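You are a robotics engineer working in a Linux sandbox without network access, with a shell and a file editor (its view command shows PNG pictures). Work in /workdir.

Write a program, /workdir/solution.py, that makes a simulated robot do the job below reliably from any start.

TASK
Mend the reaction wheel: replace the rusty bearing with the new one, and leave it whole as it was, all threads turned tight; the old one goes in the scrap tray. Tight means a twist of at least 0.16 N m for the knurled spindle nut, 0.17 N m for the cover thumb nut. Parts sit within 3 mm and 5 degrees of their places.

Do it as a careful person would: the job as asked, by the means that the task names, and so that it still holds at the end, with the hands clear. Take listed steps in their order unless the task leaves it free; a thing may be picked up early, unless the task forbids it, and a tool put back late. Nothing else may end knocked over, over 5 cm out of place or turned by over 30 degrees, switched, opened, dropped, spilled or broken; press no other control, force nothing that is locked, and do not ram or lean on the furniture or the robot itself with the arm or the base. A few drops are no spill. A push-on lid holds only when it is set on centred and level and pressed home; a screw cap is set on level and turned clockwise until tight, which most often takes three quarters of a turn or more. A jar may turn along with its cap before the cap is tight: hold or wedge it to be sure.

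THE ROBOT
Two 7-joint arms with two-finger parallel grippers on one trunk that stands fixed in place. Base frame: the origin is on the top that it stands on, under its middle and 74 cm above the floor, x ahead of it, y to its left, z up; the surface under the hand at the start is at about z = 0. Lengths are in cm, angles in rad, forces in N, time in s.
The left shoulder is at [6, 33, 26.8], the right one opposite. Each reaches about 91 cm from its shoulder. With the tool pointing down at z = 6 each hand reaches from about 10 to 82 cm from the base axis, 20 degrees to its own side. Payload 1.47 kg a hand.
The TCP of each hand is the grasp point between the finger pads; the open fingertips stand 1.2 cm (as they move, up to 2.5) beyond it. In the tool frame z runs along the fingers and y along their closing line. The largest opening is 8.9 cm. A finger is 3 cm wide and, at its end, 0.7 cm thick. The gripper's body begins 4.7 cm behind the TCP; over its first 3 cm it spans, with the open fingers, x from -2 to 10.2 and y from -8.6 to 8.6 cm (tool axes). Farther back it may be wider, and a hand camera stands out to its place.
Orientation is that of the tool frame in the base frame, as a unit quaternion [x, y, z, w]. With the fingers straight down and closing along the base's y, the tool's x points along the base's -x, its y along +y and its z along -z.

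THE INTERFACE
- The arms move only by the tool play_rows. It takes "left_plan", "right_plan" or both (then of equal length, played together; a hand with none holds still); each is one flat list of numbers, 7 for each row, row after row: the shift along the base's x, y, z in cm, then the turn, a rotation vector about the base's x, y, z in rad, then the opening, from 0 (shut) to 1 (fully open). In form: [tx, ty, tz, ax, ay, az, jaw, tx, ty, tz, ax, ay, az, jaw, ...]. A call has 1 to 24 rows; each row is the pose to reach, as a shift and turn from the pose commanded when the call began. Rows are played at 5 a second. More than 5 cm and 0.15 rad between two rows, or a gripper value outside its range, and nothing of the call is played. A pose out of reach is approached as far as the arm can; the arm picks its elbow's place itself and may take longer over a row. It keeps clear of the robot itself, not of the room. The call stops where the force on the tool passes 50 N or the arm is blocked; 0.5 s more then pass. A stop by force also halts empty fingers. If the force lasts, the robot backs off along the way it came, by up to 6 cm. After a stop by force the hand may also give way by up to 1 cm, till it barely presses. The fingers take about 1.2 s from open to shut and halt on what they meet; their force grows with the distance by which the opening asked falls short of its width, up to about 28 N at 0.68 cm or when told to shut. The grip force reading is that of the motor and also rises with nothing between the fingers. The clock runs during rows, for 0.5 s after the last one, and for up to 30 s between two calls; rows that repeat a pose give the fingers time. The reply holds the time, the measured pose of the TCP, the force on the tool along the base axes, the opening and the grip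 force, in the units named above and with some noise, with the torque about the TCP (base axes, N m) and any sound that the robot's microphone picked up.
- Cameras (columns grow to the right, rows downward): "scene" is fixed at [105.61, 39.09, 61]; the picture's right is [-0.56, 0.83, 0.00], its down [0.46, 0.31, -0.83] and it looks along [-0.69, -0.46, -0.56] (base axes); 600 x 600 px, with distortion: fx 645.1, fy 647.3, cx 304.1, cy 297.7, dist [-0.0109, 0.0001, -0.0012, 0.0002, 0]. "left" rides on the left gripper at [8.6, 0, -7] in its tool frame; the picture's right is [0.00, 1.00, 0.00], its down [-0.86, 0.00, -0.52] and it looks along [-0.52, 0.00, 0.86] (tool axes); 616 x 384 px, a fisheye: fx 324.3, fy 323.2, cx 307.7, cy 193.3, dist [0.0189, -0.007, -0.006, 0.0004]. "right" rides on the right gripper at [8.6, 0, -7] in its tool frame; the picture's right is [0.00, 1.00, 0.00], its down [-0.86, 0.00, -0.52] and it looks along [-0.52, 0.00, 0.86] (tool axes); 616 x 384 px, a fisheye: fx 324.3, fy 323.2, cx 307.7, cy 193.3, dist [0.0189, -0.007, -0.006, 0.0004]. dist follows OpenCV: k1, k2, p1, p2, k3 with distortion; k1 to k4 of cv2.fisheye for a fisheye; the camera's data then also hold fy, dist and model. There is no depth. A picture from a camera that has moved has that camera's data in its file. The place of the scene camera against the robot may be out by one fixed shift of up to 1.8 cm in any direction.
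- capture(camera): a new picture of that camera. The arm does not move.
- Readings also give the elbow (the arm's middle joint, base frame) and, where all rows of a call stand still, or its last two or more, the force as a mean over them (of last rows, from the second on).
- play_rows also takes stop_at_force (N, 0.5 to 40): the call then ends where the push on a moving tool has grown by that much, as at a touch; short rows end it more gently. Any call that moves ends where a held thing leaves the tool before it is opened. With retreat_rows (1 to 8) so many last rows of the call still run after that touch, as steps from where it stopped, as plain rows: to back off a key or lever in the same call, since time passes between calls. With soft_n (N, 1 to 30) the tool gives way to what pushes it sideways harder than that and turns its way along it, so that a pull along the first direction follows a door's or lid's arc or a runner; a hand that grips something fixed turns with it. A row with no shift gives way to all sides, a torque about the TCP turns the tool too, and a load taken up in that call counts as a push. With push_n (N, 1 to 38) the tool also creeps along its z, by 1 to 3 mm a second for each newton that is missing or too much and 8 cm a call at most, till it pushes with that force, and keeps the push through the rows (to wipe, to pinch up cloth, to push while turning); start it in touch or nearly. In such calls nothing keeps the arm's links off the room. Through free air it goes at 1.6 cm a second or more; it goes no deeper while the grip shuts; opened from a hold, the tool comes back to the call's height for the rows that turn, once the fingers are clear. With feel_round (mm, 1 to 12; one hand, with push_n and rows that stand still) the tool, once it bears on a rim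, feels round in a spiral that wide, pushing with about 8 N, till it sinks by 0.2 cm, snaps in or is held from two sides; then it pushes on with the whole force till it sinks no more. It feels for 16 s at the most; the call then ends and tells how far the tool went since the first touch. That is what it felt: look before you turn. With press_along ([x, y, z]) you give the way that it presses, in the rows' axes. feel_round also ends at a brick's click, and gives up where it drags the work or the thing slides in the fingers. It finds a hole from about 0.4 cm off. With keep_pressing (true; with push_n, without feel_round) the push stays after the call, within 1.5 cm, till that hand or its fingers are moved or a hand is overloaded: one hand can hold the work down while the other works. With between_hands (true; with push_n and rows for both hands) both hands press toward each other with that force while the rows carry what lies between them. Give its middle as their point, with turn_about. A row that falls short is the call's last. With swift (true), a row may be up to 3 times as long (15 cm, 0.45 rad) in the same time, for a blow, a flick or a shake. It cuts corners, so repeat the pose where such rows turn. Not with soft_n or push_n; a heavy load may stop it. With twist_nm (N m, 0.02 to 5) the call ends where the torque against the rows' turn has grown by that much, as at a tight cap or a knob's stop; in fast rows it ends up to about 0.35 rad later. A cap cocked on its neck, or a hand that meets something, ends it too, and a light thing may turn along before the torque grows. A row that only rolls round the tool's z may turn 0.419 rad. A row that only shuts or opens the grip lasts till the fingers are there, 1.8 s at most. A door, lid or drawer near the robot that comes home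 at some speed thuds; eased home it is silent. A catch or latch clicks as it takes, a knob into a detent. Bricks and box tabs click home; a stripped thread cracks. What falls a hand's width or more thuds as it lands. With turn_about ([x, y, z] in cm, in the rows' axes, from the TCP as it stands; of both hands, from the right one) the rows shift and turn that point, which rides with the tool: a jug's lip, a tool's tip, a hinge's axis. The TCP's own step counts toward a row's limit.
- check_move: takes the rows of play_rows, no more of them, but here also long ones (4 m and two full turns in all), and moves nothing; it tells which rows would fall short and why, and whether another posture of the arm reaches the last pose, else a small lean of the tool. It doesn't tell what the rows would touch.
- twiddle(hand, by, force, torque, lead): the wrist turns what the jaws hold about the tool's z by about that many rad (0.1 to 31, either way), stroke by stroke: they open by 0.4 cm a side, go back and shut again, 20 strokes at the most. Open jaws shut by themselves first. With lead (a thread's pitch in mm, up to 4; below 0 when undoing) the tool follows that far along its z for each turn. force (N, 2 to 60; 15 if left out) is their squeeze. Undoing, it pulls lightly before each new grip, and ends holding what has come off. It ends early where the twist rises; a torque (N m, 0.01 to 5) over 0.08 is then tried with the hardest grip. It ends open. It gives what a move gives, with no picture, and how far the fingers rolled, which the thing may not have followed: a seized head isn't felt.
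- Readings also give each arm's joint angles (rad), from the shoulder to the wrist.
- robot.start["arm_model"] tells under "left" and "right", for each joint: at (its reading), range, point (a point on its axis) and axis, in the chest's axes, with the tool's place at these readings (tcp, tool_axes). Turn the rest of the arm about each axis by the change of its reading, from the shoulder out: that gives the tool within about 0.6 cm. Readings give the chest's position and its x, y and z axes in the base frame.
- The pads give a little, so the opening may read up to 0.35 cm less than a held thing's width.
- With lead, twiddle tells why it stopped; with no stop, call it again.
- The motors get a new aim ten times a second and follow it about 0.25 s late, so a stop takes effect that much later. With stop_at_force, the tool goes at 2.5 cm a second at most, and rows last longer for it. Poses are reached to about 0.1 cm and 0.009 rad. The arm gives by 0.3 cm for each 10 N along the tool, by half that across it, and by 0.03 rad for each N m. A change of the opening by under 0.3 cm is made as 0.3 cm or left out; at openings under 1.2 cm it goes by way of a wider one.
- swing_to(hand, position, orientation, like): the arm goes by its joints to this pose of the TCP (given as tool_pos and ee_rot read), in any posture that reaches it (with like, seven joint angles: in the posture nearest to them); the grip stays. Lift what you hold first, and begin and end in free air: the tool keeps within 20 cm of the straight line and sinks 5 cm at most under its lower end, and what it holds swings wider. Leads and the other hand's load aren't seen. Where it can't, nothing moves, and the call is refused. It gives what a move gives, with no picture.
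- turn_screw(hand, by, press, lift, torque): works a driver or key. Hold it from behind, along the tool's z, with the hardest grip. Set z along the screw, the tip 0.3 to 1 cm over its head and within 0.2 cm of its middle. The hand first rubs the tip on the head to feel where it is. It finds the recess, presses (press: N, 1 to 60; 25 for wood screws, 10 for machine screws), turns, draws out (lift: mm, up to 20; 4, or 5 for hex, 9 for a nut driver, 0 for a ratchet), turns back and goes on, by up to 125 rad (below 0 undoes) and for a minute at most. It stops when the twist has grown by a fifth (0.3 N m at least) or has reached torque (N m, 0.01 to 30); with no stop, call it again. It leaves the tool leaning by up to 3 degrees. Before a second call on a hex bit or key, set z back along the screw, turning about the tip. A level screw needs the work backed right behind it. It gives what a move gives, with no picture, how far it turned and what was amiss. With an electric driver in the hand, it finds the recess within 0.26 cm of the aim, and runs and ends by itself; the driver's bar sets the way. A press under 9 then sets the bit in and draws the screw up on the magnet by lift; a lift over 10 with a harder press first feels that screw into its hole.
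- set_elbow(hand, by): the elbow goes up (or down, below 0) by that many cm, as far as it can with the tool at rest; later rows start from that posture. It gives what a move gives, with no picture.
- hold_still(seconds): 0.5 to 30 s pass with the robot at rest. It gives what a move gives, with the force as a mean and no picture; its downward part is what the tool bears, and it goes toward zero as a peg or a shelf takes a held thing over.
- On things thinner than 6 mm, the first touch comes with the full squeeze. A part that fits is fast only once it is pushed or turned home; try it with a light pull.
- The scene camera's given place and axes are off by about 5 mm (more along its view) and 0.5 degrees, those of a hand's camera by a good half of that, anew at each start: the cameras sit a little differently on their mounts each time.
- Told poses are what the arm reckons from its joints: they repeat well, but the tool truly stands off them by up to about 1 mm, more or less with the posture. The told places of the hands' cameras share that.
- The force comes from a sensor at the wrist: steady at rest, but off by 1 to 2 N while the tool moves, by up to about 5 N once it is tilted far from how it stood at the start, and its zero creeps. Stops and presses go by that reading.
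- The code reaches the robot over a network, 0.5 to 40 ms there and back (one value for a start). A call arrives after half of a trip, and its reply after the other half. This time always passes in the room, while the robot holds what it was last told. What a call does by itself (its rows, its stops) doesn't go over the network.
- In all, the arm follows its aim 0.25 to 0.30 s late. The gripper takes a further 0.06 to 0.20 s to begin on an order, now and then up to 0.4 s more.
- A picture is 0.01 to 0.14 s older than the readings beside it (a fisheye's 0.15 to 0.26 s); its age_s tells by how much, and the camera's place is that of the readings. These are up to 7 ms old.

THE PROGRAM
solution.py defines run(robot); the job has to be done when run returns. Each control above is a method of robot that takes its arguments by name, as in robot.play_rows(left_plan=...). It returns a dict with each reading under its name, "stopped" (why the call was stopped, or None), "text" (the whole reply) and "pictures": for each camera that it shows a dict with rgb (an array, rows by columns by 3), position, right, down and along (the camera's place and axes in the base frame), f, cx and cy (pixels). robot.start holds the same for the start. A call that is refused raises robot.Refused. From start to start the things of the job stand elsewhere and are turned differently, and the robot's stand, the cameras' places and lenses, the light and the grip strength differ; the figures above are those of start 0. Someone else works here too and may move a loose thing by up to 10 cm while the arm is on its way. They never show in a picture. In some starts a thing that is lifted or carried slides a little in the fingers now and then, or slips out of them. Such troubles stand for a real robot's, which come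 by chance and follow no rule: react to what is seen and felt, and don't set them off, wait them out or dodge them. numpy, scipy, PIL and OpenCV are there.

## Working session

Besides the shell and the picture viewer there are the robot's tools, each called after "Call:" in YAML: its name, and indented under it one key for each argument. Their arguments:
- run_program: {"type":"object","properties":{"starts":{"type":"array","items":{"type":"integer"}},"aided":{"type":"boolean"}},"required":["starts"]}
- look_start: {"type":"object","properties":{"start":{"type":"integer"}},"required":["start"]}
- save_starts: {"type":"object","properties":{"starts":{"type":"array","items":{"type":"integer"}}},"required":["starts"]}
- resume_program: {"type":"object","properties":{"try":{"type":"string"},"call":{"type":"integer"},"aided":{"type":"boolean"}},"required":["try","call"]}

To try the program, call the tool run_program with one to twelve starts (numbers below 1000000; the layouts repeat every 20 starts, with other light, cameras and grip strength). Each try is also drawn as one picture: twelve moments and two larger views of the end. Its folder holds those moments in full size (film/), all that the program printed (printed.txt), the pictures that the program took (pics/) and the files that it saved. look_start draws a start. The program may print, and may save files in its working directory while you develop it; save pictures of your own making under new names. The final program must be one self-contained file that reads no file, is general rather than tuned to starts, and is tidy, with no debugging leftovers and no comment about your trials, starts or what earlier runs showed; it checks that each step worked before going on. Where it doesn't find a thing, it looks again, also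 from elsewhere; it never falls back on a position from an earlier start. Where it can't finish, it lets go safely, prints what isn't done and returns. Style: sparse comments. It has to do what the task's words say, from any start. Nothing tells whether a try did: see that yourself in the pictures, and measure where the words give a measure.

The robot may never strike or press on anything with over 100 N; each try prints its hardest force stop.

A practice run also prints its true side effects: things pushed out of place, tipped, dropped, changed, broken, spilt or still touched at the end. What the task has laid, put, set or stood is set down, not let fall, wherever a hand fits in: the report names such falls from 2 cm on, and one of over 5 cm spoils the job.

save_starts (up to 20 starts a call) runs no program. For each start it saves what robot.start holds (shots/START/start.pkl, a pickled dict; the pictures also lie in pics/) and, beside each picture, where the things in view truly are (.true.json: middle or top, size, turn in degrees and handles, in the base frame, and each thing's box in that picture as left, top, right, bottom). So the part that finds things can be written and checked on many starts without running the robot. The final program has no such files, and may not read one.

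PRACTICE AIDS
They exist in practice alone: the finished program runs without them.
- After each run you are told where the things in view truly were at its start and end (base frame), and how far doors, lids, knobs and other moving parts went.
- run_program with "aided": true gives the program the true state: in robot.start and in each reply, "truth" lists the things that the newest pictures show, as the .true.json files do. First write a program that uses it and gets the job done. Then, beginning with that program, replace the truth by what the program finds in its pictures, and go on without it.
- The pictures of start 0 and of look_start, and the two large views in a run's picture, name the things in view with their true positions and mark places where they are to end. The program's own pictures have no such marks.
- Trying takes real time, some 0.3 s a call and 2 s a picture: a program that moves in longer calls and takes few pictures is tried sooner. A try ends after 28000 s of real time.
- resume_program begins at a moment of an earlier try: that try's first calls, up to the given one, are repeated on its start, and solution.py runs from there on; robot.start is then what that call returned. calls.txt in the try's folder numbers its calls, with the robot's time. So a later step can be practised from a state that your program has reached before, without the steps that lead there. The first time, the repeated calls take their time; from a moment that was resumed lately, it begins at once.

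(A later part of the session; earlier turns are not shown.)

Call:
run_program:
  starts: [553,573,560,561,562,563,564,565,566,568,569,570]

```text
start 553: the program ran to its end; ended at 1058 s after 546 calls; force stops 0; side effects: none; picture: runs/077_start553/film.png
truly, at the start (base frame, cm): new bearing middle [29.6, 21.5, 0.7], turned -69.0 degrees; domed wheel cover middle [22.5, 13.6, 6.9], turned -135.0 degrees; cover thumb nut middle [27.3, 18.4, 6.6], turned -135.0 degrees; cover thumb nut middle [17.7, 8.8, 6.6], turned -135.0 degrees; scrap top [9.7, -17.4, 0.4], turned -150.0 degrees; leaflet middle [44.7, -3.1, 13.3], turned -146.0 degrees; wiring chart middle [63.0, -27.0, 13.3], turned 45.0 degrees
truly, at the end (base frame, cm): domed wheel cover middle [22.6, 13.6, 6.9], turned -135.0 degrees; cover thumb nut middle [27.3, 18.4, 6.6], turned -20.0 degrees; cover thumb nut middle [17.7, 8.8, 6.6], turned -41.0 degrees; rusty bearing middle [9.9, -17.8, 1.1], turned -61.0 degrees; scrap top [9.7, -17.4, 0.4], turned -150.0 degrees
the right arm fell short
The wheel is mended and the rusty bearing lies in the tray.

start 573: the program ran to its end; ended at 1071 s after 563 calls; force stops 0; side effects: none; picture: runs/077_start573/film.png
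truly, at the start (base frame, cm): new bearing middle [29.6, 21.5, 0.7], turned -69.0 degrees; domed wheel cover middle [22.5, 13.6, 6.9], turned -135.0 degrees; cover thumb nut middle [27.3, 18.4, 6.6], turned -135.0 degrees; cover thumb nut middle [17.7, 8.8, 6.6], turned -135.0 degrees; scrap top [9.7, -17.4, 0.4], turned -150.0 degrees; leaflet middle [44.7, -3.1, 13.3], turned -146.0 degrees; wiring chart middle [63.0, -27.0, 13.3], turned 45.0 degrees
truly, at the end (base frame, cm): domed wheel cover middle [22.5, 13.5, 6.9], turned -135.0 degrees; cover thumb nut middle [27.3, 18.4, 6.6], turned -29.0 degrees; cover thumb nut middle [17.7, 8.8, 6.6], turned -11.0 degrees; rusty bearing middle [9.4, -17.3, 1.1], turned -84.0 degrees; scrap top [9.7, -17.4, 0.4], turned -150.0 degrees
The wheel is mended and the rusty bearing lies in the tray.

start 560: the program ran to its end; ended at 989 s after 512 calls; force stops 0; side effects: none; picture: runs/077_start560/film.png
truly, at the start (base frame, cm): new bearing middle [66.8, 2.5, 0.7], turned -43.0 degrees; domed wheel cover middle [55.5, 3.7, 6.9], turned -180.0 degrees; cover thumb nut middle [62.3, 3.7, 6.6], turned -180.0 degrees; cover thumb nut middle [48.7, 3.7, 6.6], turned -180.0 degrees; scrap top [29.2, -13.7, 0.4], turned -144.0 degrees; leaflet middle [65.1, -21.0, 13.3], turned -167.0 degrees; scrap tray middle [29.2, -13.7, 1.3], turned -144.0 degrees; wiring chart middle [55.5, -53.6, 13.3], turned 0.0 degrees
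truly, at the end (base frame, cm): domed wheel cover middle [55.5, 3.8, 6.9], turned 180.0 degrees; cover thumb nut middle [62.3, 3.7, 6.6], turned -90.0 degrees; cover thumb nut middle [48.7, 3.7, 6.6], turned -89.0 degrees; rusty bearing middle [29.0, -13.6, 1.1], turned 147.0 degrees; scrap top [29.2, -13.7, 0.4], turned -144.0 degrees; wiring chart middle [55.5, -53.6, 13.3], turned 0.0 degrees
The wheel is mended and the rusty bearing lies in the tray.

start 561: the program ran to its end; ended at 1082 s after 561 calls; force stops 0; side effects: none; picture: runs/077_start561/film.png
truly, at the start (base frame, cm): new bearing middle [54.2, 34.7, 0.7], turned 31.0 degrees; domed wheel cover middle [29.6, 20.6, 6.9], turned -135.0 degrees; cover thumb nut middle [34.4, 25.5, 6.6], turned -135.0 degrees; cover thumb nut middle [24.7, 15.8, 6.6], turned -135.0 degrees; scrap top [14.6, -3.8, 0.4], turned -162.0 degrees; leaflet middle [52.5, 10.0, 13.3], turned -127.0 degrees; wiring chart middle [70.1, -19.9, 13.3], turned 45.0 degrees
truly, at the end (base frame, cm): domed wheel cover middle [29.6, 20.6, 6.9], turned -135.0 degrees; cover thumb nut middle [34.4, 25.5, 6.6], turned -55.0 degrees; cover thumb nut middle [24.7, 15.8, 6.6], turned -31.0 degrees; rusty bearing middle [14.5, -3.8, 1.1], turned -167.0 degrees; scrap top [14.6, -3.8, 0.4], turned -162.0 degrees
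the fingers missed the thumb nut
The wheel is mended and the rusty bearing lies in the tray.

start 562: the program ran to its end; ended at 976 s after 513 calls; force stops 0; side effects: none; picture: runs/077_start562/film.png
truly, at the start (base frame, cm): new bearing middle [25.8, 5.3, 0.7], turned 6.0 degrees; domed wheel cover middle [44.5, -3.7, 6.9], turned 0.0 degrees; cover thumb nut middle [37.7, -3.7, 6.6], turned 0.0 degrees; cover thumb nut middle [51.3, -3.7, 6.6], turned 0.0 degrees; scrap top [76.0, -8.7, 0.4], turned 1.0 degrees; leaflet middle [56.4, 26.5, 13.3], turned -4.0 degrees; wiring chart middle [44.5, 53.6, 13.3], turned 180.0 degrees; scrap tray middle [76.0, -8.7, 1.3], turned 1.0 degrees
truly, at the end (base frame, cm): new bearing middle [44.5, -3.7, 3.7], turned -20.0 degrees; domed wheel cover middle [44.6, -3.7, 6.9], turned 0.0 degrees; cover thumb nut middle [37.7, -3.7, 6.6], turned 101.0 degrees; cover thumb nut middle [51.3, -3.7, 6.6], turned 110.0 degrees; rusty bearing middle [76.0, -8.8, 1.1], turned -37.0 degrees; scrap top [76.0, -8.7, 0.4], turned 1.0 degrees; wiring chart middle [44.5, 53.6, 13.3], turned 180.0 degrees
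The wheel is mended and the rusty bearing lies in the tray.

start 563: the program ran to its end; ended at 1162 s after 632 calls; force stops 0; side effects: none; picture: runs/077_start563/film.png
truly, at the start (base frame, cm): new bearing middle [21.1, 26.2, 0.7], turned -132.0 degrees; domed wheel cover middle [21.3, 10.5, 6.9], turned -90.0 degrees; cover thumb nut middle [21.3, 17.3, 6.6], turned -90.0 degrees; cover thumb nut middle [21.3, 3.7, 6.6], turned -90.0 degrees; scrap top [18.8, -22.1, 0.4], turned -84.0 degrees; leaflet middle [51.4, 1.7, 13.3], turned -92.0 degrees; wiring chart middle [78.6, 10.5, 13.3], turned 90.0 degrees
truly, at the end (base frame, cm): new bearing middle [21.3, 10.5, 3.7], turned -121.0 degrees; brass flywheel middle [21.4, 10.5, 4.7], turned -91.0 degrees; domed wheel cover middle [21.4, 10.5, 6.9], turned -90.0 degrees; knurled spindle nut middle [21.3, 10.5, 7.0], turned 33.0 degrees; cover thumb nut middle [21.3, 17.3, 6.6], turned -1.0 degrees; cover thumb nut middle [21.3, 3.7, 6.6], turned 20.0 degrees; rusty bearing middle [19.0, -22.1, 1.1], turned -157.0 degrees; scrap top [18.8, -22.1, 0.4], turned -84.0 degrees
the fingers missed the spindle nut
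the spindle nut does not catch its thread
The wheel is mended and the rusty bearing lies in the tray.

start 564: the program ran to its end; ended at 1059 s after 557 calls; force stops 0; side effects: none; picture: runs/077_start564/film.png
truly, at the start (base frame, cm): new bearing middle [35.6, 26.0, 0.7], turned -25.0 degrees; domed wheel cover middle [29.6, 13.6, 6.9], turned -135.0 degrees; cover thumb nut middle [34.4, 18.4, 6.6], turned -135.0 degrees; cover thumb nut middle [24.7, 8.8, 6.6], turned -135.0 degrees; scrap top [17.0, -7.5, 0.4], turned -158.0 degrees; leaflet middle [51.5, 1.9, 13.3], turned -137.0 degrees; scrap tray middle [17.0, -7.5, 1.3], turned -158.0 degrees; wiring chart middle [70.1, -27.0, 13.3], turned 45.0 degrees
truly, at the end (base frame, cm): domed wheel cover middle [29.5, 13.5, 6.9], turned -135.0 degrees; cover thumb nut middle [34.4, 18.4, 6.6], turned -34.0 degrees; cover thumb nut middle [24.7, 8.8, 6.6], turned -45.0 degrees; rusty bearing middle [16.9, -7.4, 1.1], turned -171.0 degrees; scrap top [17.0, -7.5, 0.4], turned -158.0 degrees
the fingers missed the thumb nut
The wheel is mended and the rusty bearing lies in the tray.

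start 565: the program ran to its end; ended at 979 s after 520 calls; force stops 0; side effects: none; picture: runs/077_start565/film.png
truly, at the start (base frame, cm): new bearing middle [36.8, 18.9, 0.7], turned -25.0 degrees; domed wheel cover middle [26.3, 15.5, 6.9], turned -90.0 degrees; cover thumb nut middle [26.3, 22.3, 6.6], turned -90.0 degrees; cover thumb nut middle [26.3, 8.7, 6.6], turned -90.0 degrees; scrap top [23.4, -18.5, 0.4], turned -62.0 degrees; leaflet middle [54.5, 20.7, 13.3], turned -94.0 degrees; scrap tray middle [23.4, -18.5, 1.3], turned -62.0 degrees; wiring chart middle [83.6, 15.5, 13.3], turned 90.0 degrees
truly, at the end (base frame, cm): domed wheel cover middle [26.3, 15.4, 6.9], turned -90.0 degrees; cover thumb nut middle [26.3, 22.3, 6.6], turned 3.0 degrees; cover thumb nut middle [26.3, 8.7, 6.6], turned -9.0 degrees; rusty bearing middle [23.3, -18.6, 1.1], turned 172.0 degrees; scrap top [23.4, -18.5, 0.4], turned -62.0 degrees
The wheel is mended and the rusty bearing lies in the tray.

start 566: the program ran to its end; ended at 960 s after 507 calls; force stops 0; side effects: none; picture: runs/077_start566/film.png
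truly, at the start (base frame, cm): new bearing middle [47.2, 33.7, 0.7], turned 105.0 degrees; domed wheel cover middle [33.1, 17.1, 6.9], turned -135.0 degrees; cover thumb nut middle [37.9, 21.9, 6.6], turned -135.0 degrees; cover thumb nut middle [28.3, 12.3, 6.6], turned -135.0 degrees; scrap top [20.6, -3.9, 0.4], turned -75.0 degrees; leaflet middle [45.9, -7.7, 13.3], turned -133.0 degrees; scrap tray middle [20.6, -3.9, 1.3], turned -75.0 degrees
truly, at the end (base frame, cm): domed wheel cover middle [33.1, 17.1, 6.9], turned -135.0 degrees; cover thumb nut middle [37.9, 21.9, 6.6], turned -24.0 degrees; cover thumb nut middle [28.3, 12.3, 6.6], turned -36.0 degrees; rusty bearing middle [20.7, -3.9, 1.1], turned -105.0 degrees; scrap top [20.6, -3.9, 0.4], turned -75.0 degrees
The wheel is mended and the rusty bearing lies in the tray.

start 568: the program ran to its end; ended at 1028 s after 539 calls; force stops 0; side effects: none; picture: runs/077_start568/film.png
truly, at the start (base frame, cm): new bearing middle [72.3, 11.2, 0.7], turned -71.0 degrees; domed wheel cover middle [55.5, 3.7, 6.9], turned -180.0 degrees; cover thumb nut middle [62.3, 3.7, 6.6], turned -180.0 degrees; cover thumb nut middle [48.7, 3.7, 6.6], turned -180.0 degrees; scrap top [33.2, 4.7, 0.4], turned 161.0 degrees; scrap tray middle [33.2, 4.7, 1.3], turned 161.0 degrees; leaflet middle [65.6, -19.1, 13.3], turned -164.0 degrees
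truly, at the end (base frame, cm): domed wheel cover middle [55.6, 3.7, 6.9], turned 180.0 degrees; cover thumb nut middle [62.3, 3.7, 6.6], turned -78.0 degrees; cover thumb nut middle [48.7, 3.7, 6.6], turned -72.0 degrees; rusty bearing middle [33.2, 4.9, 1.1], turned 113.0 degrees; scrap top [33.2, 4.7, 0.4], turned 161.0 degrees; wiring chart middle [55.5, -53.6, 13.3], turned 0.0 degrees
The wheel is mended and the rusty bearing lies in the tray.

start 569: the program ran to its end; ended at 1031 s after 536 calls; force stops 0; side effects: none; picture: runs/077_start569/film.png
truly, at the start (base frame, cm): new bearing middle [70.9, -1.9, 0.7], turned -11.0 degrees; domed wheel cover middle [55.5, 3.7, 6.9], turned -180.0 degrees; cover thumb nut middle [62.3, 3.7, 6.6], turned -180.0 degrees; cover thumb nut middle [48.7, 3.7, 6.6], turned -180.0 degrees; scrap top [29.5, -1.0, 0.4], turned -160.0 degrees; leaflet middle [60.1, -19.8, 13.3], turned 177.0 degrees; scrap tray middle [29.5, -1.0, 1.3], turned -160.0 degrees
truly, at the end (base frame, cm): domed wheel cover middle [55.5, 3.7, 6.9], turned 180.0 degrees; cover thumb nut middle [62.3, 3.7, 6.6], turned -78.0 degrees; cover thumb nut middle [48.7, 3.7, 6.6], turned -120.0 degrees; rusty bearing middle [29.5, -1.1, 1.1], turned 156.0 degrees; scrap top [29.5, -1.0, 0.4], turned -160.0 degrees; wiring chart middle [55.5, -53.6, 13.3], turned 0.0 degrees
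The wheel is mended and the rusty bearing lies in the tray.

start 570: the program ran to its end; ended at 1199 s after 633 calls; force stops 0; side effects: none; picture: runs/077_start570/film.png
truly, at the start (base frame, cm): new bearing middle [28.5, 40.4, 0.7], turned 24.0 degrees; domed wheel cover middle [21.3, 10.5, 6.9], turned -90.0 degrees; cover thumb nut middle [21.3, 17.3, 6.6], turned -90.0 degrees; cover thumb nut middle [21.3, 3.7, 6.6], turned -90.0 degrees; scrap top [19.1, -22.6, 0.4], turned -78.0 degrees; leaflet middle [48.3, 5.5, 13.3], turned -81.0 degrees; wiring chart middle [78.6, 10.5, 13.3], turned 90.0 degrees
truly, at the end (base frame, cm): domed wheel cover middle [21.3, 10.4, 6.9], turned -90.0 degrees; cover thumb nut middle [21.3, 17.3, 6.6], turned -9.0 degrees; cover thumb nut middle [21.3, 3.7, 6.6], turned -9.0 degrees; rusty bearing middle [19.4, -22.2, 1.1], turned -142.0 degrees; scrap top [19.1, -22.6, 0.4], turned -78.0 degrees
the left arm met something
The wheel is mended and the rusty bearing lies in the tray.
```

```bash
cd /workdir && cmp solution.py cand_077.py && echo same && ls runs | tail -20 && cat runs/077_start570/printed.txt && wc -l runs/077_start570/calls.txt && grep -n -i -E "stop|block" runs/077_start570/calls.txt | head -40
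```

```text
same
075_start553
075_start554
075_start555
075_start556
075_start557
075_start558
075_start559
076_start553
077_start553
077_start560
077_start561
077_start562
077_start563
077_start564
077_start565
077_start566
077_start568
077_start569
077_start570
077_start573
the left arm met something
The wheel is mended and the rusty bearing lies in the tray.
633 runs/077_start570/calls.txt
```

```bash
cd /workdir && cat runs/077_start563/printed.txt; ls runs/077_start570 runs/077_start570/pics | head -150; head -30 runs/077_start570/calls.txt
```

```text
the fingers missed the spindle nut
the spindle nut does not catch its thread
The wheel is mended and the rusty bearing lies in the tray.
runs/077_start570:
calls.txt
film
film.png
pics
printed.txt
solution.py

runs/077_start570/pics:
000_left.json
000_left.png
000_right.json
000_right.png
000_scene.json
000_scene.png
005_left.json
005_left.png
007_right.json
007_right.png
010_left.json
010_left.png
012_right.json
012_right.png
016_left.json
016_left.png
018_right.json
018_right.png
021_left.json
021_left.png
024_right.json
024_right.png
030_left.json
030_left.png
035_left.json
035_left.png
039_left.json
039_left.png
044_left.json
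044_left.png
050_left.json
050_left.png
054_left.json
054_left.png
059_left.json
059_left.png
063_left.json
063_left.png
109_left.json
109_left.png
117_left.json
117_left.png
164_left.json
164_left.png
171_left.json
171_left.png
188_left.json
188_left.png
195_left.json
195_left.png
235_left.json
235_left.png
242_left.json
242_left.png
264_left.json
264_left.png
272_left.json
272_left.png
292_right.json
292_right.png
302_right.json
302_right.png
339_right.json
339_right.png
357_right.json
357_right.png
367_left.json
367_left.png
377_left.json
377_left.png
386_left.json
386_left.png
393_left.json
393_left.png
404_left.json
404_left.png
414_left.json
414_left.png
420_left.json
420_left.png
438_left.json
438_left.png
487_left.json
487_left.png
493_left.json
493_left.png
504_left.json
504_left.png
517_left.json
517_left.png
523_left.json
523_left.png
537_left.json
537_left.png
551_left.json
551_left.png
555_left.json
555_left.png
559_left.json
559_left.png
604_left.json
604_left.png
610_left.json
610_left.png
628_left.json
628_left.png
667_left.json
667_left.png
688_left.json
688_left.png
1 1.2 s play_rows
2 4.2 s play_rows
3 5.2 s hold_still
4 5.3 s capture
5 6.3 s hold_still
6 6.4 s capture
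7 8.0 s play_rows
8 9.0 s hold_still
9 9.1 s capture
10 10.1 s hold_still
11 10.1 s capture
12 11.7 s play_rows
13 12.8 s hold_still
14 12.8 s capture
15 13.9 s hold_still
16 13.9 s capture
17 15.5 s play_rows
18 16.5 s hold_still
19 16.6 s capture
20 17.6 s hold_still
21 17.7 s capture
22 23.2 s play_rows
23 23.2 s check_move
24 25.6 s play_rows
25 26.7 s hold_still
26 26.7 s capture
27 26.8 s check_move
28 28.8 s play_rows
29 29.8 s hold_still
30 29.9 s capture
```

```bash
cd /workdir && grep -n "met something" -B25 -A12 solution.py | head -150; cat x_j.py
```

```text
1085-            reply = self.robot.play_rows(**{f"{self.name}_plan": self.plan(poses[rows], openings[rows])}, **options)
1086-            if self.played(reply, poses[rows], openings[rows][-1], "push_n" in options):
1087-                return True
1088-        return False
1089-
1090-    def played(self, reply, poses, opening, pressed=False):
1091-        start, stop = self.pose, reply["stopped"] or ""
1092-        fell_short = "out of reach" in reply["text"]
1093-        self.read(reply)
1094-        self.opening = opening
1095-        if "on the row's line" in stop:
1096-            way = poses[-1].place - start.place
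1097-            place = start.place + way * ((self.place - start.place) @ way) / (way @ way)
1098-            self.pose = Pose(place, start.heading, start.lean)
1099-            self.aim_place = place
1100-        elif stop or fell_short or pressed:
1101-            self.aim_at_reading()
1102-        else:
1103-            self.pose = poses[-1]
1104-            self.aim_place, self.aim_axes = self.pose.place, self.pose.axes
1105-        if self.load and ("left the tool" in stop or self.width < self.load.width - 1.0):
1106-            part, self.load = self.load.part, None
1107-            part.place, part.axes, part.seated = at(self.place, 0), np.eye(3), False
1108-            raise Slipped(f"the {part.name} slipped out of the fingers")
1109-        if "passed its limit" in stop or "blocked" in stop:
1110:            raise Bumped(f"the {self.name} arm met something")
1111-        if fell_short:
1112-            raise OutOfReach(f"the {self.name} arm fell short")
1113-        return bool(stop)
1114-
1115-    def go(self, pose, step=4.0, rest=0):
1116-        self.play(self.pose.toward(pose, step) + [pose] * rest)
1117-
1118-    def settle(self, pose, within=0.055):
1119-        """Goes to the pose and trims away what the readings show to be left over, unless it touches something."""
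1120-        free_force = self.force
1121-        self.go(pose, 2.5, rest=1)
1122-        for _ in range(5):
--
1726-            swing = wrap(bearing_of(part.axes[:, 0]) - ears, PI) * part.keyed
1727-            if gap(part.place, believed) < 1.2 and abs(swing) < 0.15:
1728-                pose = Pose(part.place + about_z(swing) @ (pose.place - believed), pose.heading + swing, pose.lean)
1729-                break
1730-        else:
1731-            raise Trouble(f"the {part.name} does not stay where it is seen")
1732-        self.open_hand(opening)
1733-        self.come_down(pose, part, width)
1734-        self.close_on(part, width)
1735-        self.lift(part)
1736-
1737-    def come_down(self, pose, part, width):
1738-        """Brings the open fingers down round a part. Where they stop a little short, they centre it and go on."""
1739-        arm, z = self.arm, pose.place[2]
1740-        arm.settle(pose.raised(2.8 if part.tilt < 0.1 else 3.8), 0.06)
1741-        if not arm.feel_to(z, 7, 0.45):
1742-            return
1743-        if arm.pose.place[2] < z + 0.6 and not part.seated:
1744-            arm.play([arm.pose] * 2, [0, width + 0.3])
1745-            arm.feel_to(z, 5)
1746-            return
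1747-        arm.feel_to(arm.pose.place[2] + 3, 20, 0.5)
1748-        if not part.seated:
1749-            self.lost.add(part)
1750-            self.failed_poses.append(pose)
1751:        raise Trouble(f"the fingers met something at the {part.name}")
1752-
1753-    def check_grip(self, part, width):
1754-        if not -0.35 < self.arm.width - width < (0.35 if part.large else 0.2):
1755-            self.open_hand(max(self.arm.width, width) + 0.6)
1756-            self.lost.add(part)
1757-            raise Trouble(f"the fingers missed the {part.name}")
1758-
1759-    def close_on(self, part, width):
1760-        arm, free_force = self.arm, self.arm.force
1761-        arm.play([arm.pose] * 2, [0, 0])
1762-        self.check_grip(part, width)
1763-        arm.load = Load(part, width).note(arm, part.place, part.axes)
def real_run(robot):
    s = robot._r.start
    log('start', f2(s['right_tool_pos']), f2(s['right_elbow']), f2(s['right_joint angles']), f2(s['right_ee_rot']), s['stopped'], s['text'][-700:])
    arm = Arm(robot, 'right')
    log(arm.pose.place, arm.pose.heading, arm.pose.lean, arm.azimuth(arm.place), norm(arm.wrist(arm.pose) - arm.shoulder))
    for dz in (-0.3, -0.6, -1, -1.5, -2):
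        log(dz, robot._r.check_move(right_plan=[0, 0, dz, 0, 0, 0, 0])['text'][:300])
```

View /workdir/runs/077_start570/film.png

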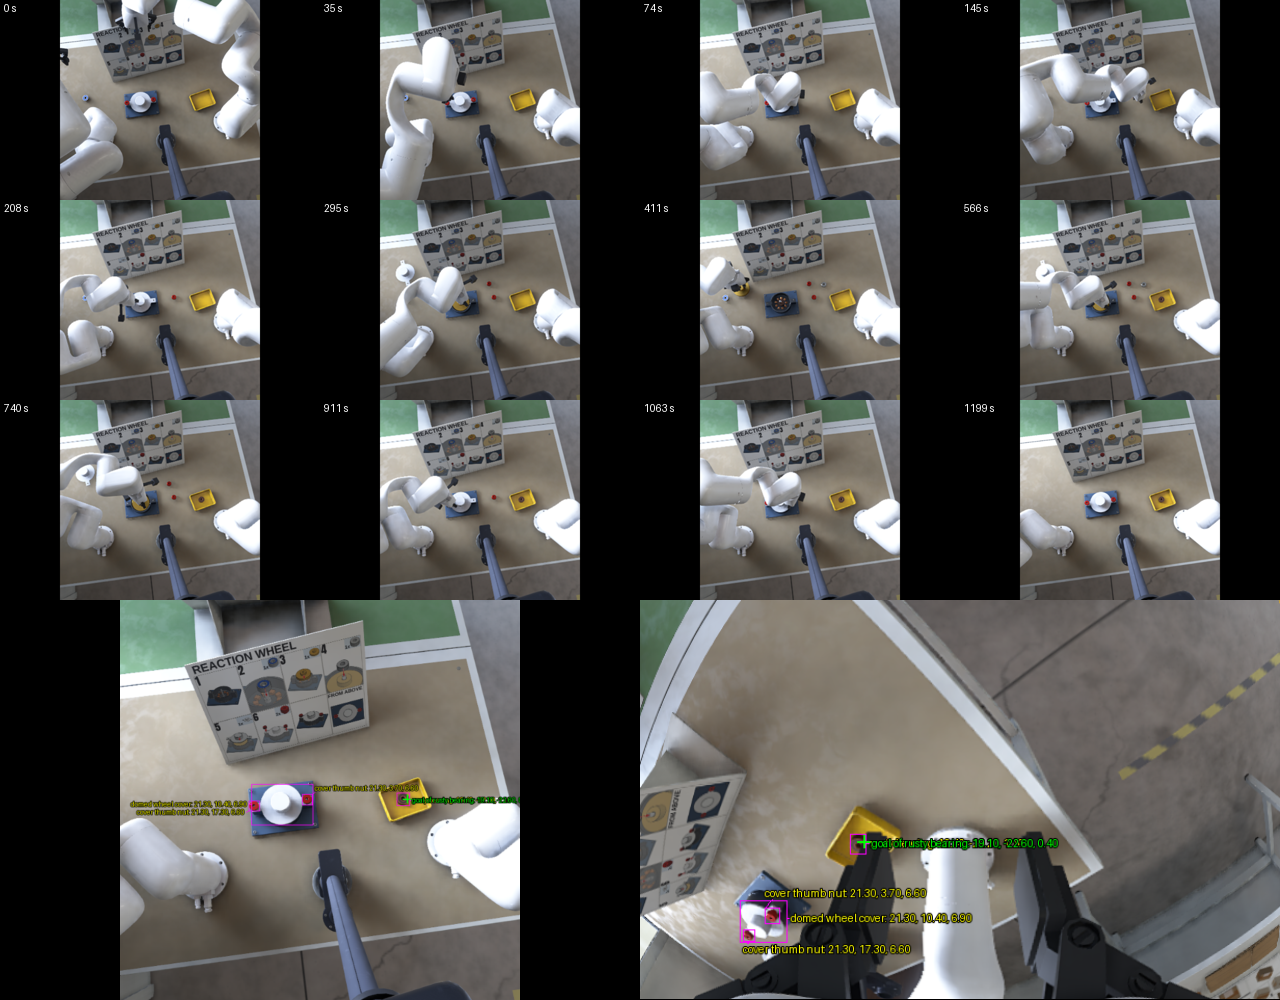

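```bash
cd /workdir && awk '{printf "%s:%s:%s ", $1,$2,substr($4,1,5)} NR%10==0{print ""}' runs/077_start570/calls.txt
```

```text
1:1.2:play_ 2:4.2:play_ 3:5.2:hold_ 4:5.3:captu 5:6.3:hold_ 6:6.4:captu 7:8.0:play_ 8:9.0:hold_ 9:9.1:captu 10:10.1:hold_ 
11:10.1:captu 12:11.7:play_ 13:12.8:hold_ 14:12.8:captu 15:13.9:hold_ 16:13.9:captu 17:15.5:play_ 18:16.5:hold_ 19:16.6:captu 20:17.6:hold_ 
21:17.7:captu 22:23.2:play_ 23:23.2:check 24:25.6:play_ 25:26.7:hold_ 26:26.7:captu 27:26.8:check 28:28.8:play_ 29:29.8:hold_ 30:29.9:captu 
31:29.9:check 32:31.9:play_ 33:32.9:hold_ 34:33.0:captu 35:33.0:check 36:35.0:play_ 37:36.1:hold_ 38:36.1:captu 39:39.2:set_e 40:39.3:check 
41:41.9:play_ 42:42.9:hold_ 43:42.9:captu 44:43.0:check 45:45.2:play_ 46:46.3:hold_ 47:46.3:captu 48:46.4:check 49:48.8:play_ 50:49.8:hold_ 
51:49.8:captu 52:49.9:check 53:52.1:play_ 54:53.2:hold_ 55:53.2:captu 56:57.0:play_ 57:57.0:check 58:57.1:check 59:61.9:play_ 60:62.9:play_ 
61:62.9:check 62:62.9:check 63:65.1:play_ 64:66.1:play_ 65:68.1:play_ 66:69.1:hold_ 67:73.9:play_ 68:78.3:play_ 69:83.1:play_ 70:87.5:play_ 
71:92.0:play_ 72:96.2:play_ 73:101.0:play_ 74:105.2:play_ 75:110.0:play_ 76:114.1:play_ 77:118.9:play_ 78:123.3:play_ 79:128.1:play_ 80:132.3:play_ 
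81:137.3:play_ 82:138.6:play_ 83:139.4:play_ 84:139.6:check 85:139.7:check 86:145.0:play_ 87:145.8:play_ 88:146.8:hold_ 89:146.9:captu 90:147.7:play_ 
91:149.7:play_ 92:151.5:play_ 93:152.7:play_ 94:154.7:play_ 95:155.7:hold_ 96:155.8:captu 97:157.1:play_ 98:157.2:check 99:157.2:check 100:160.0:play_ 
101:161.0:play_ 102:161.0:check 103:161.1:check 104:163.3:play_ 105:164.2:play_ 106:165.2:play_ 107:166.2:play_ 108:167.2:play_ 109:168.2:play_ 110:169.1:play_ 
111:171.1:play_ 112:172.2:hold_ 113:176.9:play_ 114:181.1:play_ 115:185.7:play_ 116:190.1:play_ 117:194.7:play_ 118:199.1:play_ 119:203.6:play_ 120:207.8:play_ 
121:212.4:play_ 122:216.8:play_ 123:221.6:play_ 124:225.8:play_ 125:230.3:play_ 126:234.5:play_ 127:239.3:play_ 128:240.7:play_ 129:241.4:play_ 130:241.6:check 
131:241.8:check 132:247.6:play_ 133:249.1:play_ 134:250.2:hold_ 135:250.2:captu 136:251.1:play_ 137:253.2:play_ 138:255.0:play_ 139:256.2:play_ 140:258.1:play_ 
141:259.2:hold_ 142:259.2:captu 143:259.3:check 144:259.4:check 145:262.1:play_ 146:263.3:play_ 147:264.5:play_ 148:266.5:play_ 149:268.6:play_ 150:270.4:play_ 
151:271.2:play_ 152:271.3:check 153:271.9:check 154:277.3:play_ 155:278.9:play_ 156:279.9:hold_ 157:280.0:captu 158:281.0:play_ 159:283.0:play_ 160:284.9:play_ 
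161:286.1:play_ 162:288.1:play_ 163:289.1:hold_ 164:289.1:captu 165:291.1:play_ 166:291.1:check 167:291.2:check 168:294.8:play_ 169:295.8:play_ 170:295.8:check 
171:295.9:check 172:297.9:play_ 173:298.9:play_ 174:299.8:play_ 175:301.8:play_ 176:302.9:hold_ 177:307.4:play_ 178:311.8:play_ 179:316.4:play_ 180:320.8:play_ 
181:325.6:play_ 182:329.9:play_ 183:334.5:play_ 184:338.9:play_ 185:343.5:play_ 186:347.9:play_ 187:352.7:play_ 188:357.1:play_ 189:361.6:play_ 190:366.0:play_ 
191:370.8:play_ 192:372.2:play_ 193:373.0:play_ 194:373.1:check 195:373.3:check 196:378.7:play_ 197:380.0:play_ 198:381.1:hold_ 199:381.1:captu 200:382.0:play_ 
201:383.9:play_ 202:386.0:play_ 203:387.2:play_ 204:389.2:play_ 205:390.2:hold_ 206:390.2:captu 207:390.3:check 208:390.4:check 209:393.4:play_ 210:394.6:play_ 
211:395.7:play_ 212:397.7:play_ 213:399.3:play_ 214:402.3:play_ 215:403.1:play_ 216:403.3:check 217:403.3:check 218:403.4:check 219:403.4:check 220:403.4:check 
221:403.5:check 222:403.5:check 223:403.6:check 224:403.6:check 225:407.2:play_ 226:408.3:hold_ 227:408.3:captu 228:409.2:play_ 229:411.2:play_ 230:413.0:play_ 
231:414.1:play_ 232:416.1:play_ 233:417.2:hold_ 234:417.2:captu 235:417.6:check 236:421.4:play_ 237:421.4:check 238:421.5:check 239:421.8:check 240:427.2:play_ 
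241:428.2:play_ 242:429.7:play_ 243:430.9:play_ 244:431.9:play_ 245:433.9:play_ 246:435.5:play_ 247:438.6:play_ 248:439.4:play_ 249:439.6:check 250:439.7:check 
251:443.1:play_ 252:444.1:hold_ 253:444.2:captu 254:444.8:check 255:444.9:check 256:447.4:play_ 257:448.2:play_ 258:450.4:play_ 259:452.2:play_ 260:453.2:play_ 
261:455.2:play_ 262:456.2:hold_ 263:456.3:captu 264:457.0:check 265:461.4:play_ 266:461.5:check 267:461.5:check 268:461.6:check 269:461.6:check 270:461.6:check 
271:461.7:check 272:461.7:check 273:461.8:check 274:461.9:check 275:462.0:check 276:462.0:check 277:462.0:check 278:462.1:check 279:462.1:check 280:462.2:check 
281:462.2:check 282:462.4:check 283:462.4:check 284:462.5:check 285:462.5:check 286:462.6:check 287:462.6:check 288:462.6:check 289:462.7:check 290:464.1:set_e 
291:464.2:check 292:465.2:play_ 293:465.2:check 294:465.5:check 295:470.9:play_ 296:471.6:play_ 297:473.2:play_ 298:474.3:hold_ 299:474.3:captu 300:475.5:play_ 
301:476.7:play_ 302:478.7:play_ 303:480.3:play_ 304:481.3:play_ 305:481.5:check 306:481.7:check 307:486.9:play_ 308:487.6:play_ 309:489.6:play_ 310:491.6:play_ 
311:492.8:play_ 312:494.8:play_ 313:494.9:check 314:496.4:play_ 315:497.5:hold_ 316:497.5:captu 317:497.9:check 318:503.2:play_ 319:504.0:play_ 320:504.1:check 
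321:504.3:check 322:509.3:play_ 323:510.4:play_ 324:511.5:hold_ 325:511.5:captu 326:512.7:play_ 327:513.9:play_ 328:515.9:play_ 329:517.5:play_ 330:518.5:play_ 
331:518.5:check 332:518.6:check 333:521.0:play_ 334:522.0:hold_ 335:522.1:captu 336:522.9:play_ 337:523.9:play_ 338:525.2:play_ 339:530.5:play_ 340:531.5:play_ 
341:532.8:play_ 342:534.8:play_ 343:535.8:hold_ 344:535.9:captu 345:536.1:check 346:536.2:check 347:539.1:play_ 348:540.3:play_ 349:541.4:hold_ 350:541.4:captu 
351:542.7:play_ 352:543.8:play_ 353:544.8:play_ 354:546.8:play_ 355:548.6:play_ 356:549.6:play_ 357:549.6:check 358:549.7:check 359:552.9:play_ 360:553.9:hold_ 
361:554.0:captu 362:555.0:play_ 363:555.9:play_ 364:558.7:play_ 365:563.1:play_ 366:564.2:play_ 367:565.5:play_ 368:567.5:play_ 369:568.6:hold_ 370:568.6:captu 
371:568.8:check 372:568.9:check 373:571.9:play_ 374:573.1:play_ 375:574.1:hold_ 376:574.1:captu 377:575.4:play_ 378:576.6:play_ 379:577.5:play_ 380:578.5:play_ 
381:579.5:play_ 382:580.5:play_ 383:582.5:play_ 384:584.0:play_ 385:585.0:play_ 386:585.1:check 387:585.2:check 388:588.8:play_ 389:589.8:play_ 390:589.8:check 
391:589.9:check 392:594.2:play_ 393:595.3:hold_ 394:595.3:captu 395:596.6:play_ 396:598.0:play_ 397:602.6:play_ 398:603.4:play_ 399:604.7:play_ 400:609.0:play_ 
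401:610.4:play_ 402:615.2:play_ 403:619.6:play_ 404:621.2:play_ 405:626.0:play_ 406:630.1:play_ 407:631.5:play_ 408:633.8:play_ 409:635.7:play_ 410:642.2:twidd 
411:644.2:play_ 412:650.3:twidd 413:652.3:play_ 414:658.5:twidd 415:660.6:play_ 416:666.8:twidd 417:668.8:play_ 418:675.2:twidd 419:677.2:play_ 420:683.4:twidd 
421:686.6:play_ 422:688.2:play_ 423:691.7:play_ 424:696.1:play_ 425:697.7:play_ 426:702.1:play_ 427:706.5:play_ 428:708.3:play_ 429:712.2:play_ 430:716.4:play_ 
431:718.0:play_ 432:719.8:play_ 433:721.8:play_ 434:735.7:twidd 435:737.0:play_ 436:739.0:play_ 437:740.0:hold_ 438:740.1:captu 439:740.4:check 440:740.5:check 
441:744.5:play_ 442:746.0:play_ 443:747.1:hold_ 444:747.1:captu 445:749.0:play_ 446:750.9:play_ 447:752.5:play_ 448:753.5:play_ 449:753.5:check 450:755.2:set_e 
451:755.7:check 452:761.1:play_ 453:763.1:play_ 454:764.1:hold_ 455:764.2:captu 456:765.2:play_ 457:766.2:play_ 458:767.2:play_ 459:768.2:play_ 460:769.2:play_ 
461:770.5:play_ 462:774.2:play_ 463:775.2:play_ 464:776.4:play_ 465:778.3:play_ 466:779.4:hold_ 467:779.4:captu 468:779.9:check 469:780.0:check 470:782.6:play_ 
471:783.8:play_ 472:784.8:hold_ 473:784.9:captu 474:786.1:play_ 475:787.3:play_ 476:789.2:play_ 477:790.8:play_ 478:791.9:play_ 479:792.0:check 480:792.1:check 
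481:795.4:play_ 482:796.4:play_ 483:796.5:check 484:796.5:check 485:800.9:play_ 486:802.0:hold_ 487:802.0:captu 488:803.2:play_ 489:804.9:play_ 490:807.4:play_ 
491:810.8:play_ 492:811.6:play_ 493:812.7:play_ 494:813.9:play_ 495:816.7:play_ 496:818.5:play_ 497:818.5:check 498:821.1:play_ 499:822.2:hold_ 500:822.2:captu 
501:822.3:check 502:824.5:play_ 503:825.5:hold_ 504:825.5:captu 505:825.6:check 506:827.8:play_ 507:828.8:hold_ 508:828.9:captu 509:830.9:play_ 510:831.0:check 
511:831.0:check 512:835.4:play_ 513:836.8:set_e 514:837.8:play_ 515:837.9:check 516:837.9:check 517:838.9:play_ 518:839.9:play_ 519:840.8:play_ 520:841.8:play_ 
521:843.8:play_ 522:846.4:play_ 523:848.0:play_ 524:851.5:play_ 525:855.7:play_ 526:857.1:play_ 527:860.8:play_ 528:865.1:play_ 529:866.7:play_ 530:870.7:play_ 
531:875.3:play_ 532:876.9:play_ 533:880.5:play_ 534:884.8:play_ 535:886.2:play_ 536:890.2:play_ 537:894.6:play_ 538:896.2:play_ 539:899.3:play_ 540:903.5:play_ 
541:904.9:play_ 542:908.1:play_ 543:911.1:play_ 544:935.1:twidd 545:936.9:play_ 546:957.8:twidd 547:959.1:play_ 548:961.1:play_ 549:962.1:hold_ 550:962.2:captu 
551:962.4:check 552:962.5:check 553:966.3:play_ 554:967.5:play_ 555:968.5:hold_ 556:968.5:captu 557:969.7:play_ 558:970.9:play_ 559:971.9:play_ 560:972.9:play_ 
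561:973.9:play_ 562:974.8:play_ 563:976.8:play_ 564:978.4:play_ 565:979.4:play_ 566:979.5:check 567:979.6:check 568:982.1:play_ 569:983.1:play_ 570:983.2:check 
571:983.2:check 572:987.6:play_ 573:988.6:hold_ 574:988.7:captu 575:990.0:play_ 576:991.5:play_ 577:994.5:play_ 578:998.7:play_ 579:999.5:play_ 580:1000.7:play_ 
581:1005.1:play_ 582:1006.4:play_ 583:1009.6:play_ 584:1013.8:play_ 585:1015.2:play_ 586:1018.8:play_ 587:1023.2:play_ 588:1024.7:play_ 589:1028.7:play_ 590:1033.1:play_ 
591:1034.7:play_ 592:1038.3:play_ 593:1042.7:play_ 594:1044.2:play_ 595:1048.2:play_ 596:1052.4:play_ 597:1054.0:play_ 598:1057.2:play_ 599:1061.6:play_ 600:1063.1:play_ 
601:1065.5:play_ 602:1067.7:play_ 603:1075.3:twidd 604:1077.1:play_ 605:1090.9:twidd 606:1092.5:play_ 607:1105.8:twidd 608:1107.0:play_ 609:1108.9:play_ 610:1110.0:hold_ 
611:1110.0:captu 612:1111.2:play_ 613:1111.3:check 614:1111.4:check 615:1113.9:play_ 616:1114.9:play_ 617:1115.0:check 618:1115.0:check 619:1116.0:play_ 620:1118.3:play_ 
621:1119.9:play_ 622:1142.5:twidd 623:1144.5:play_ 624:1167.0:twidd 625:1168.9:play_ 626:1189.8:twidd 627:1191.1:play_ 628:1193.1:play_ 629:1194.1:hold_ 630:1194.2:captu 
631:1195.0:play_ 632:1195.2:check 633:1199.3:play_ 
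```

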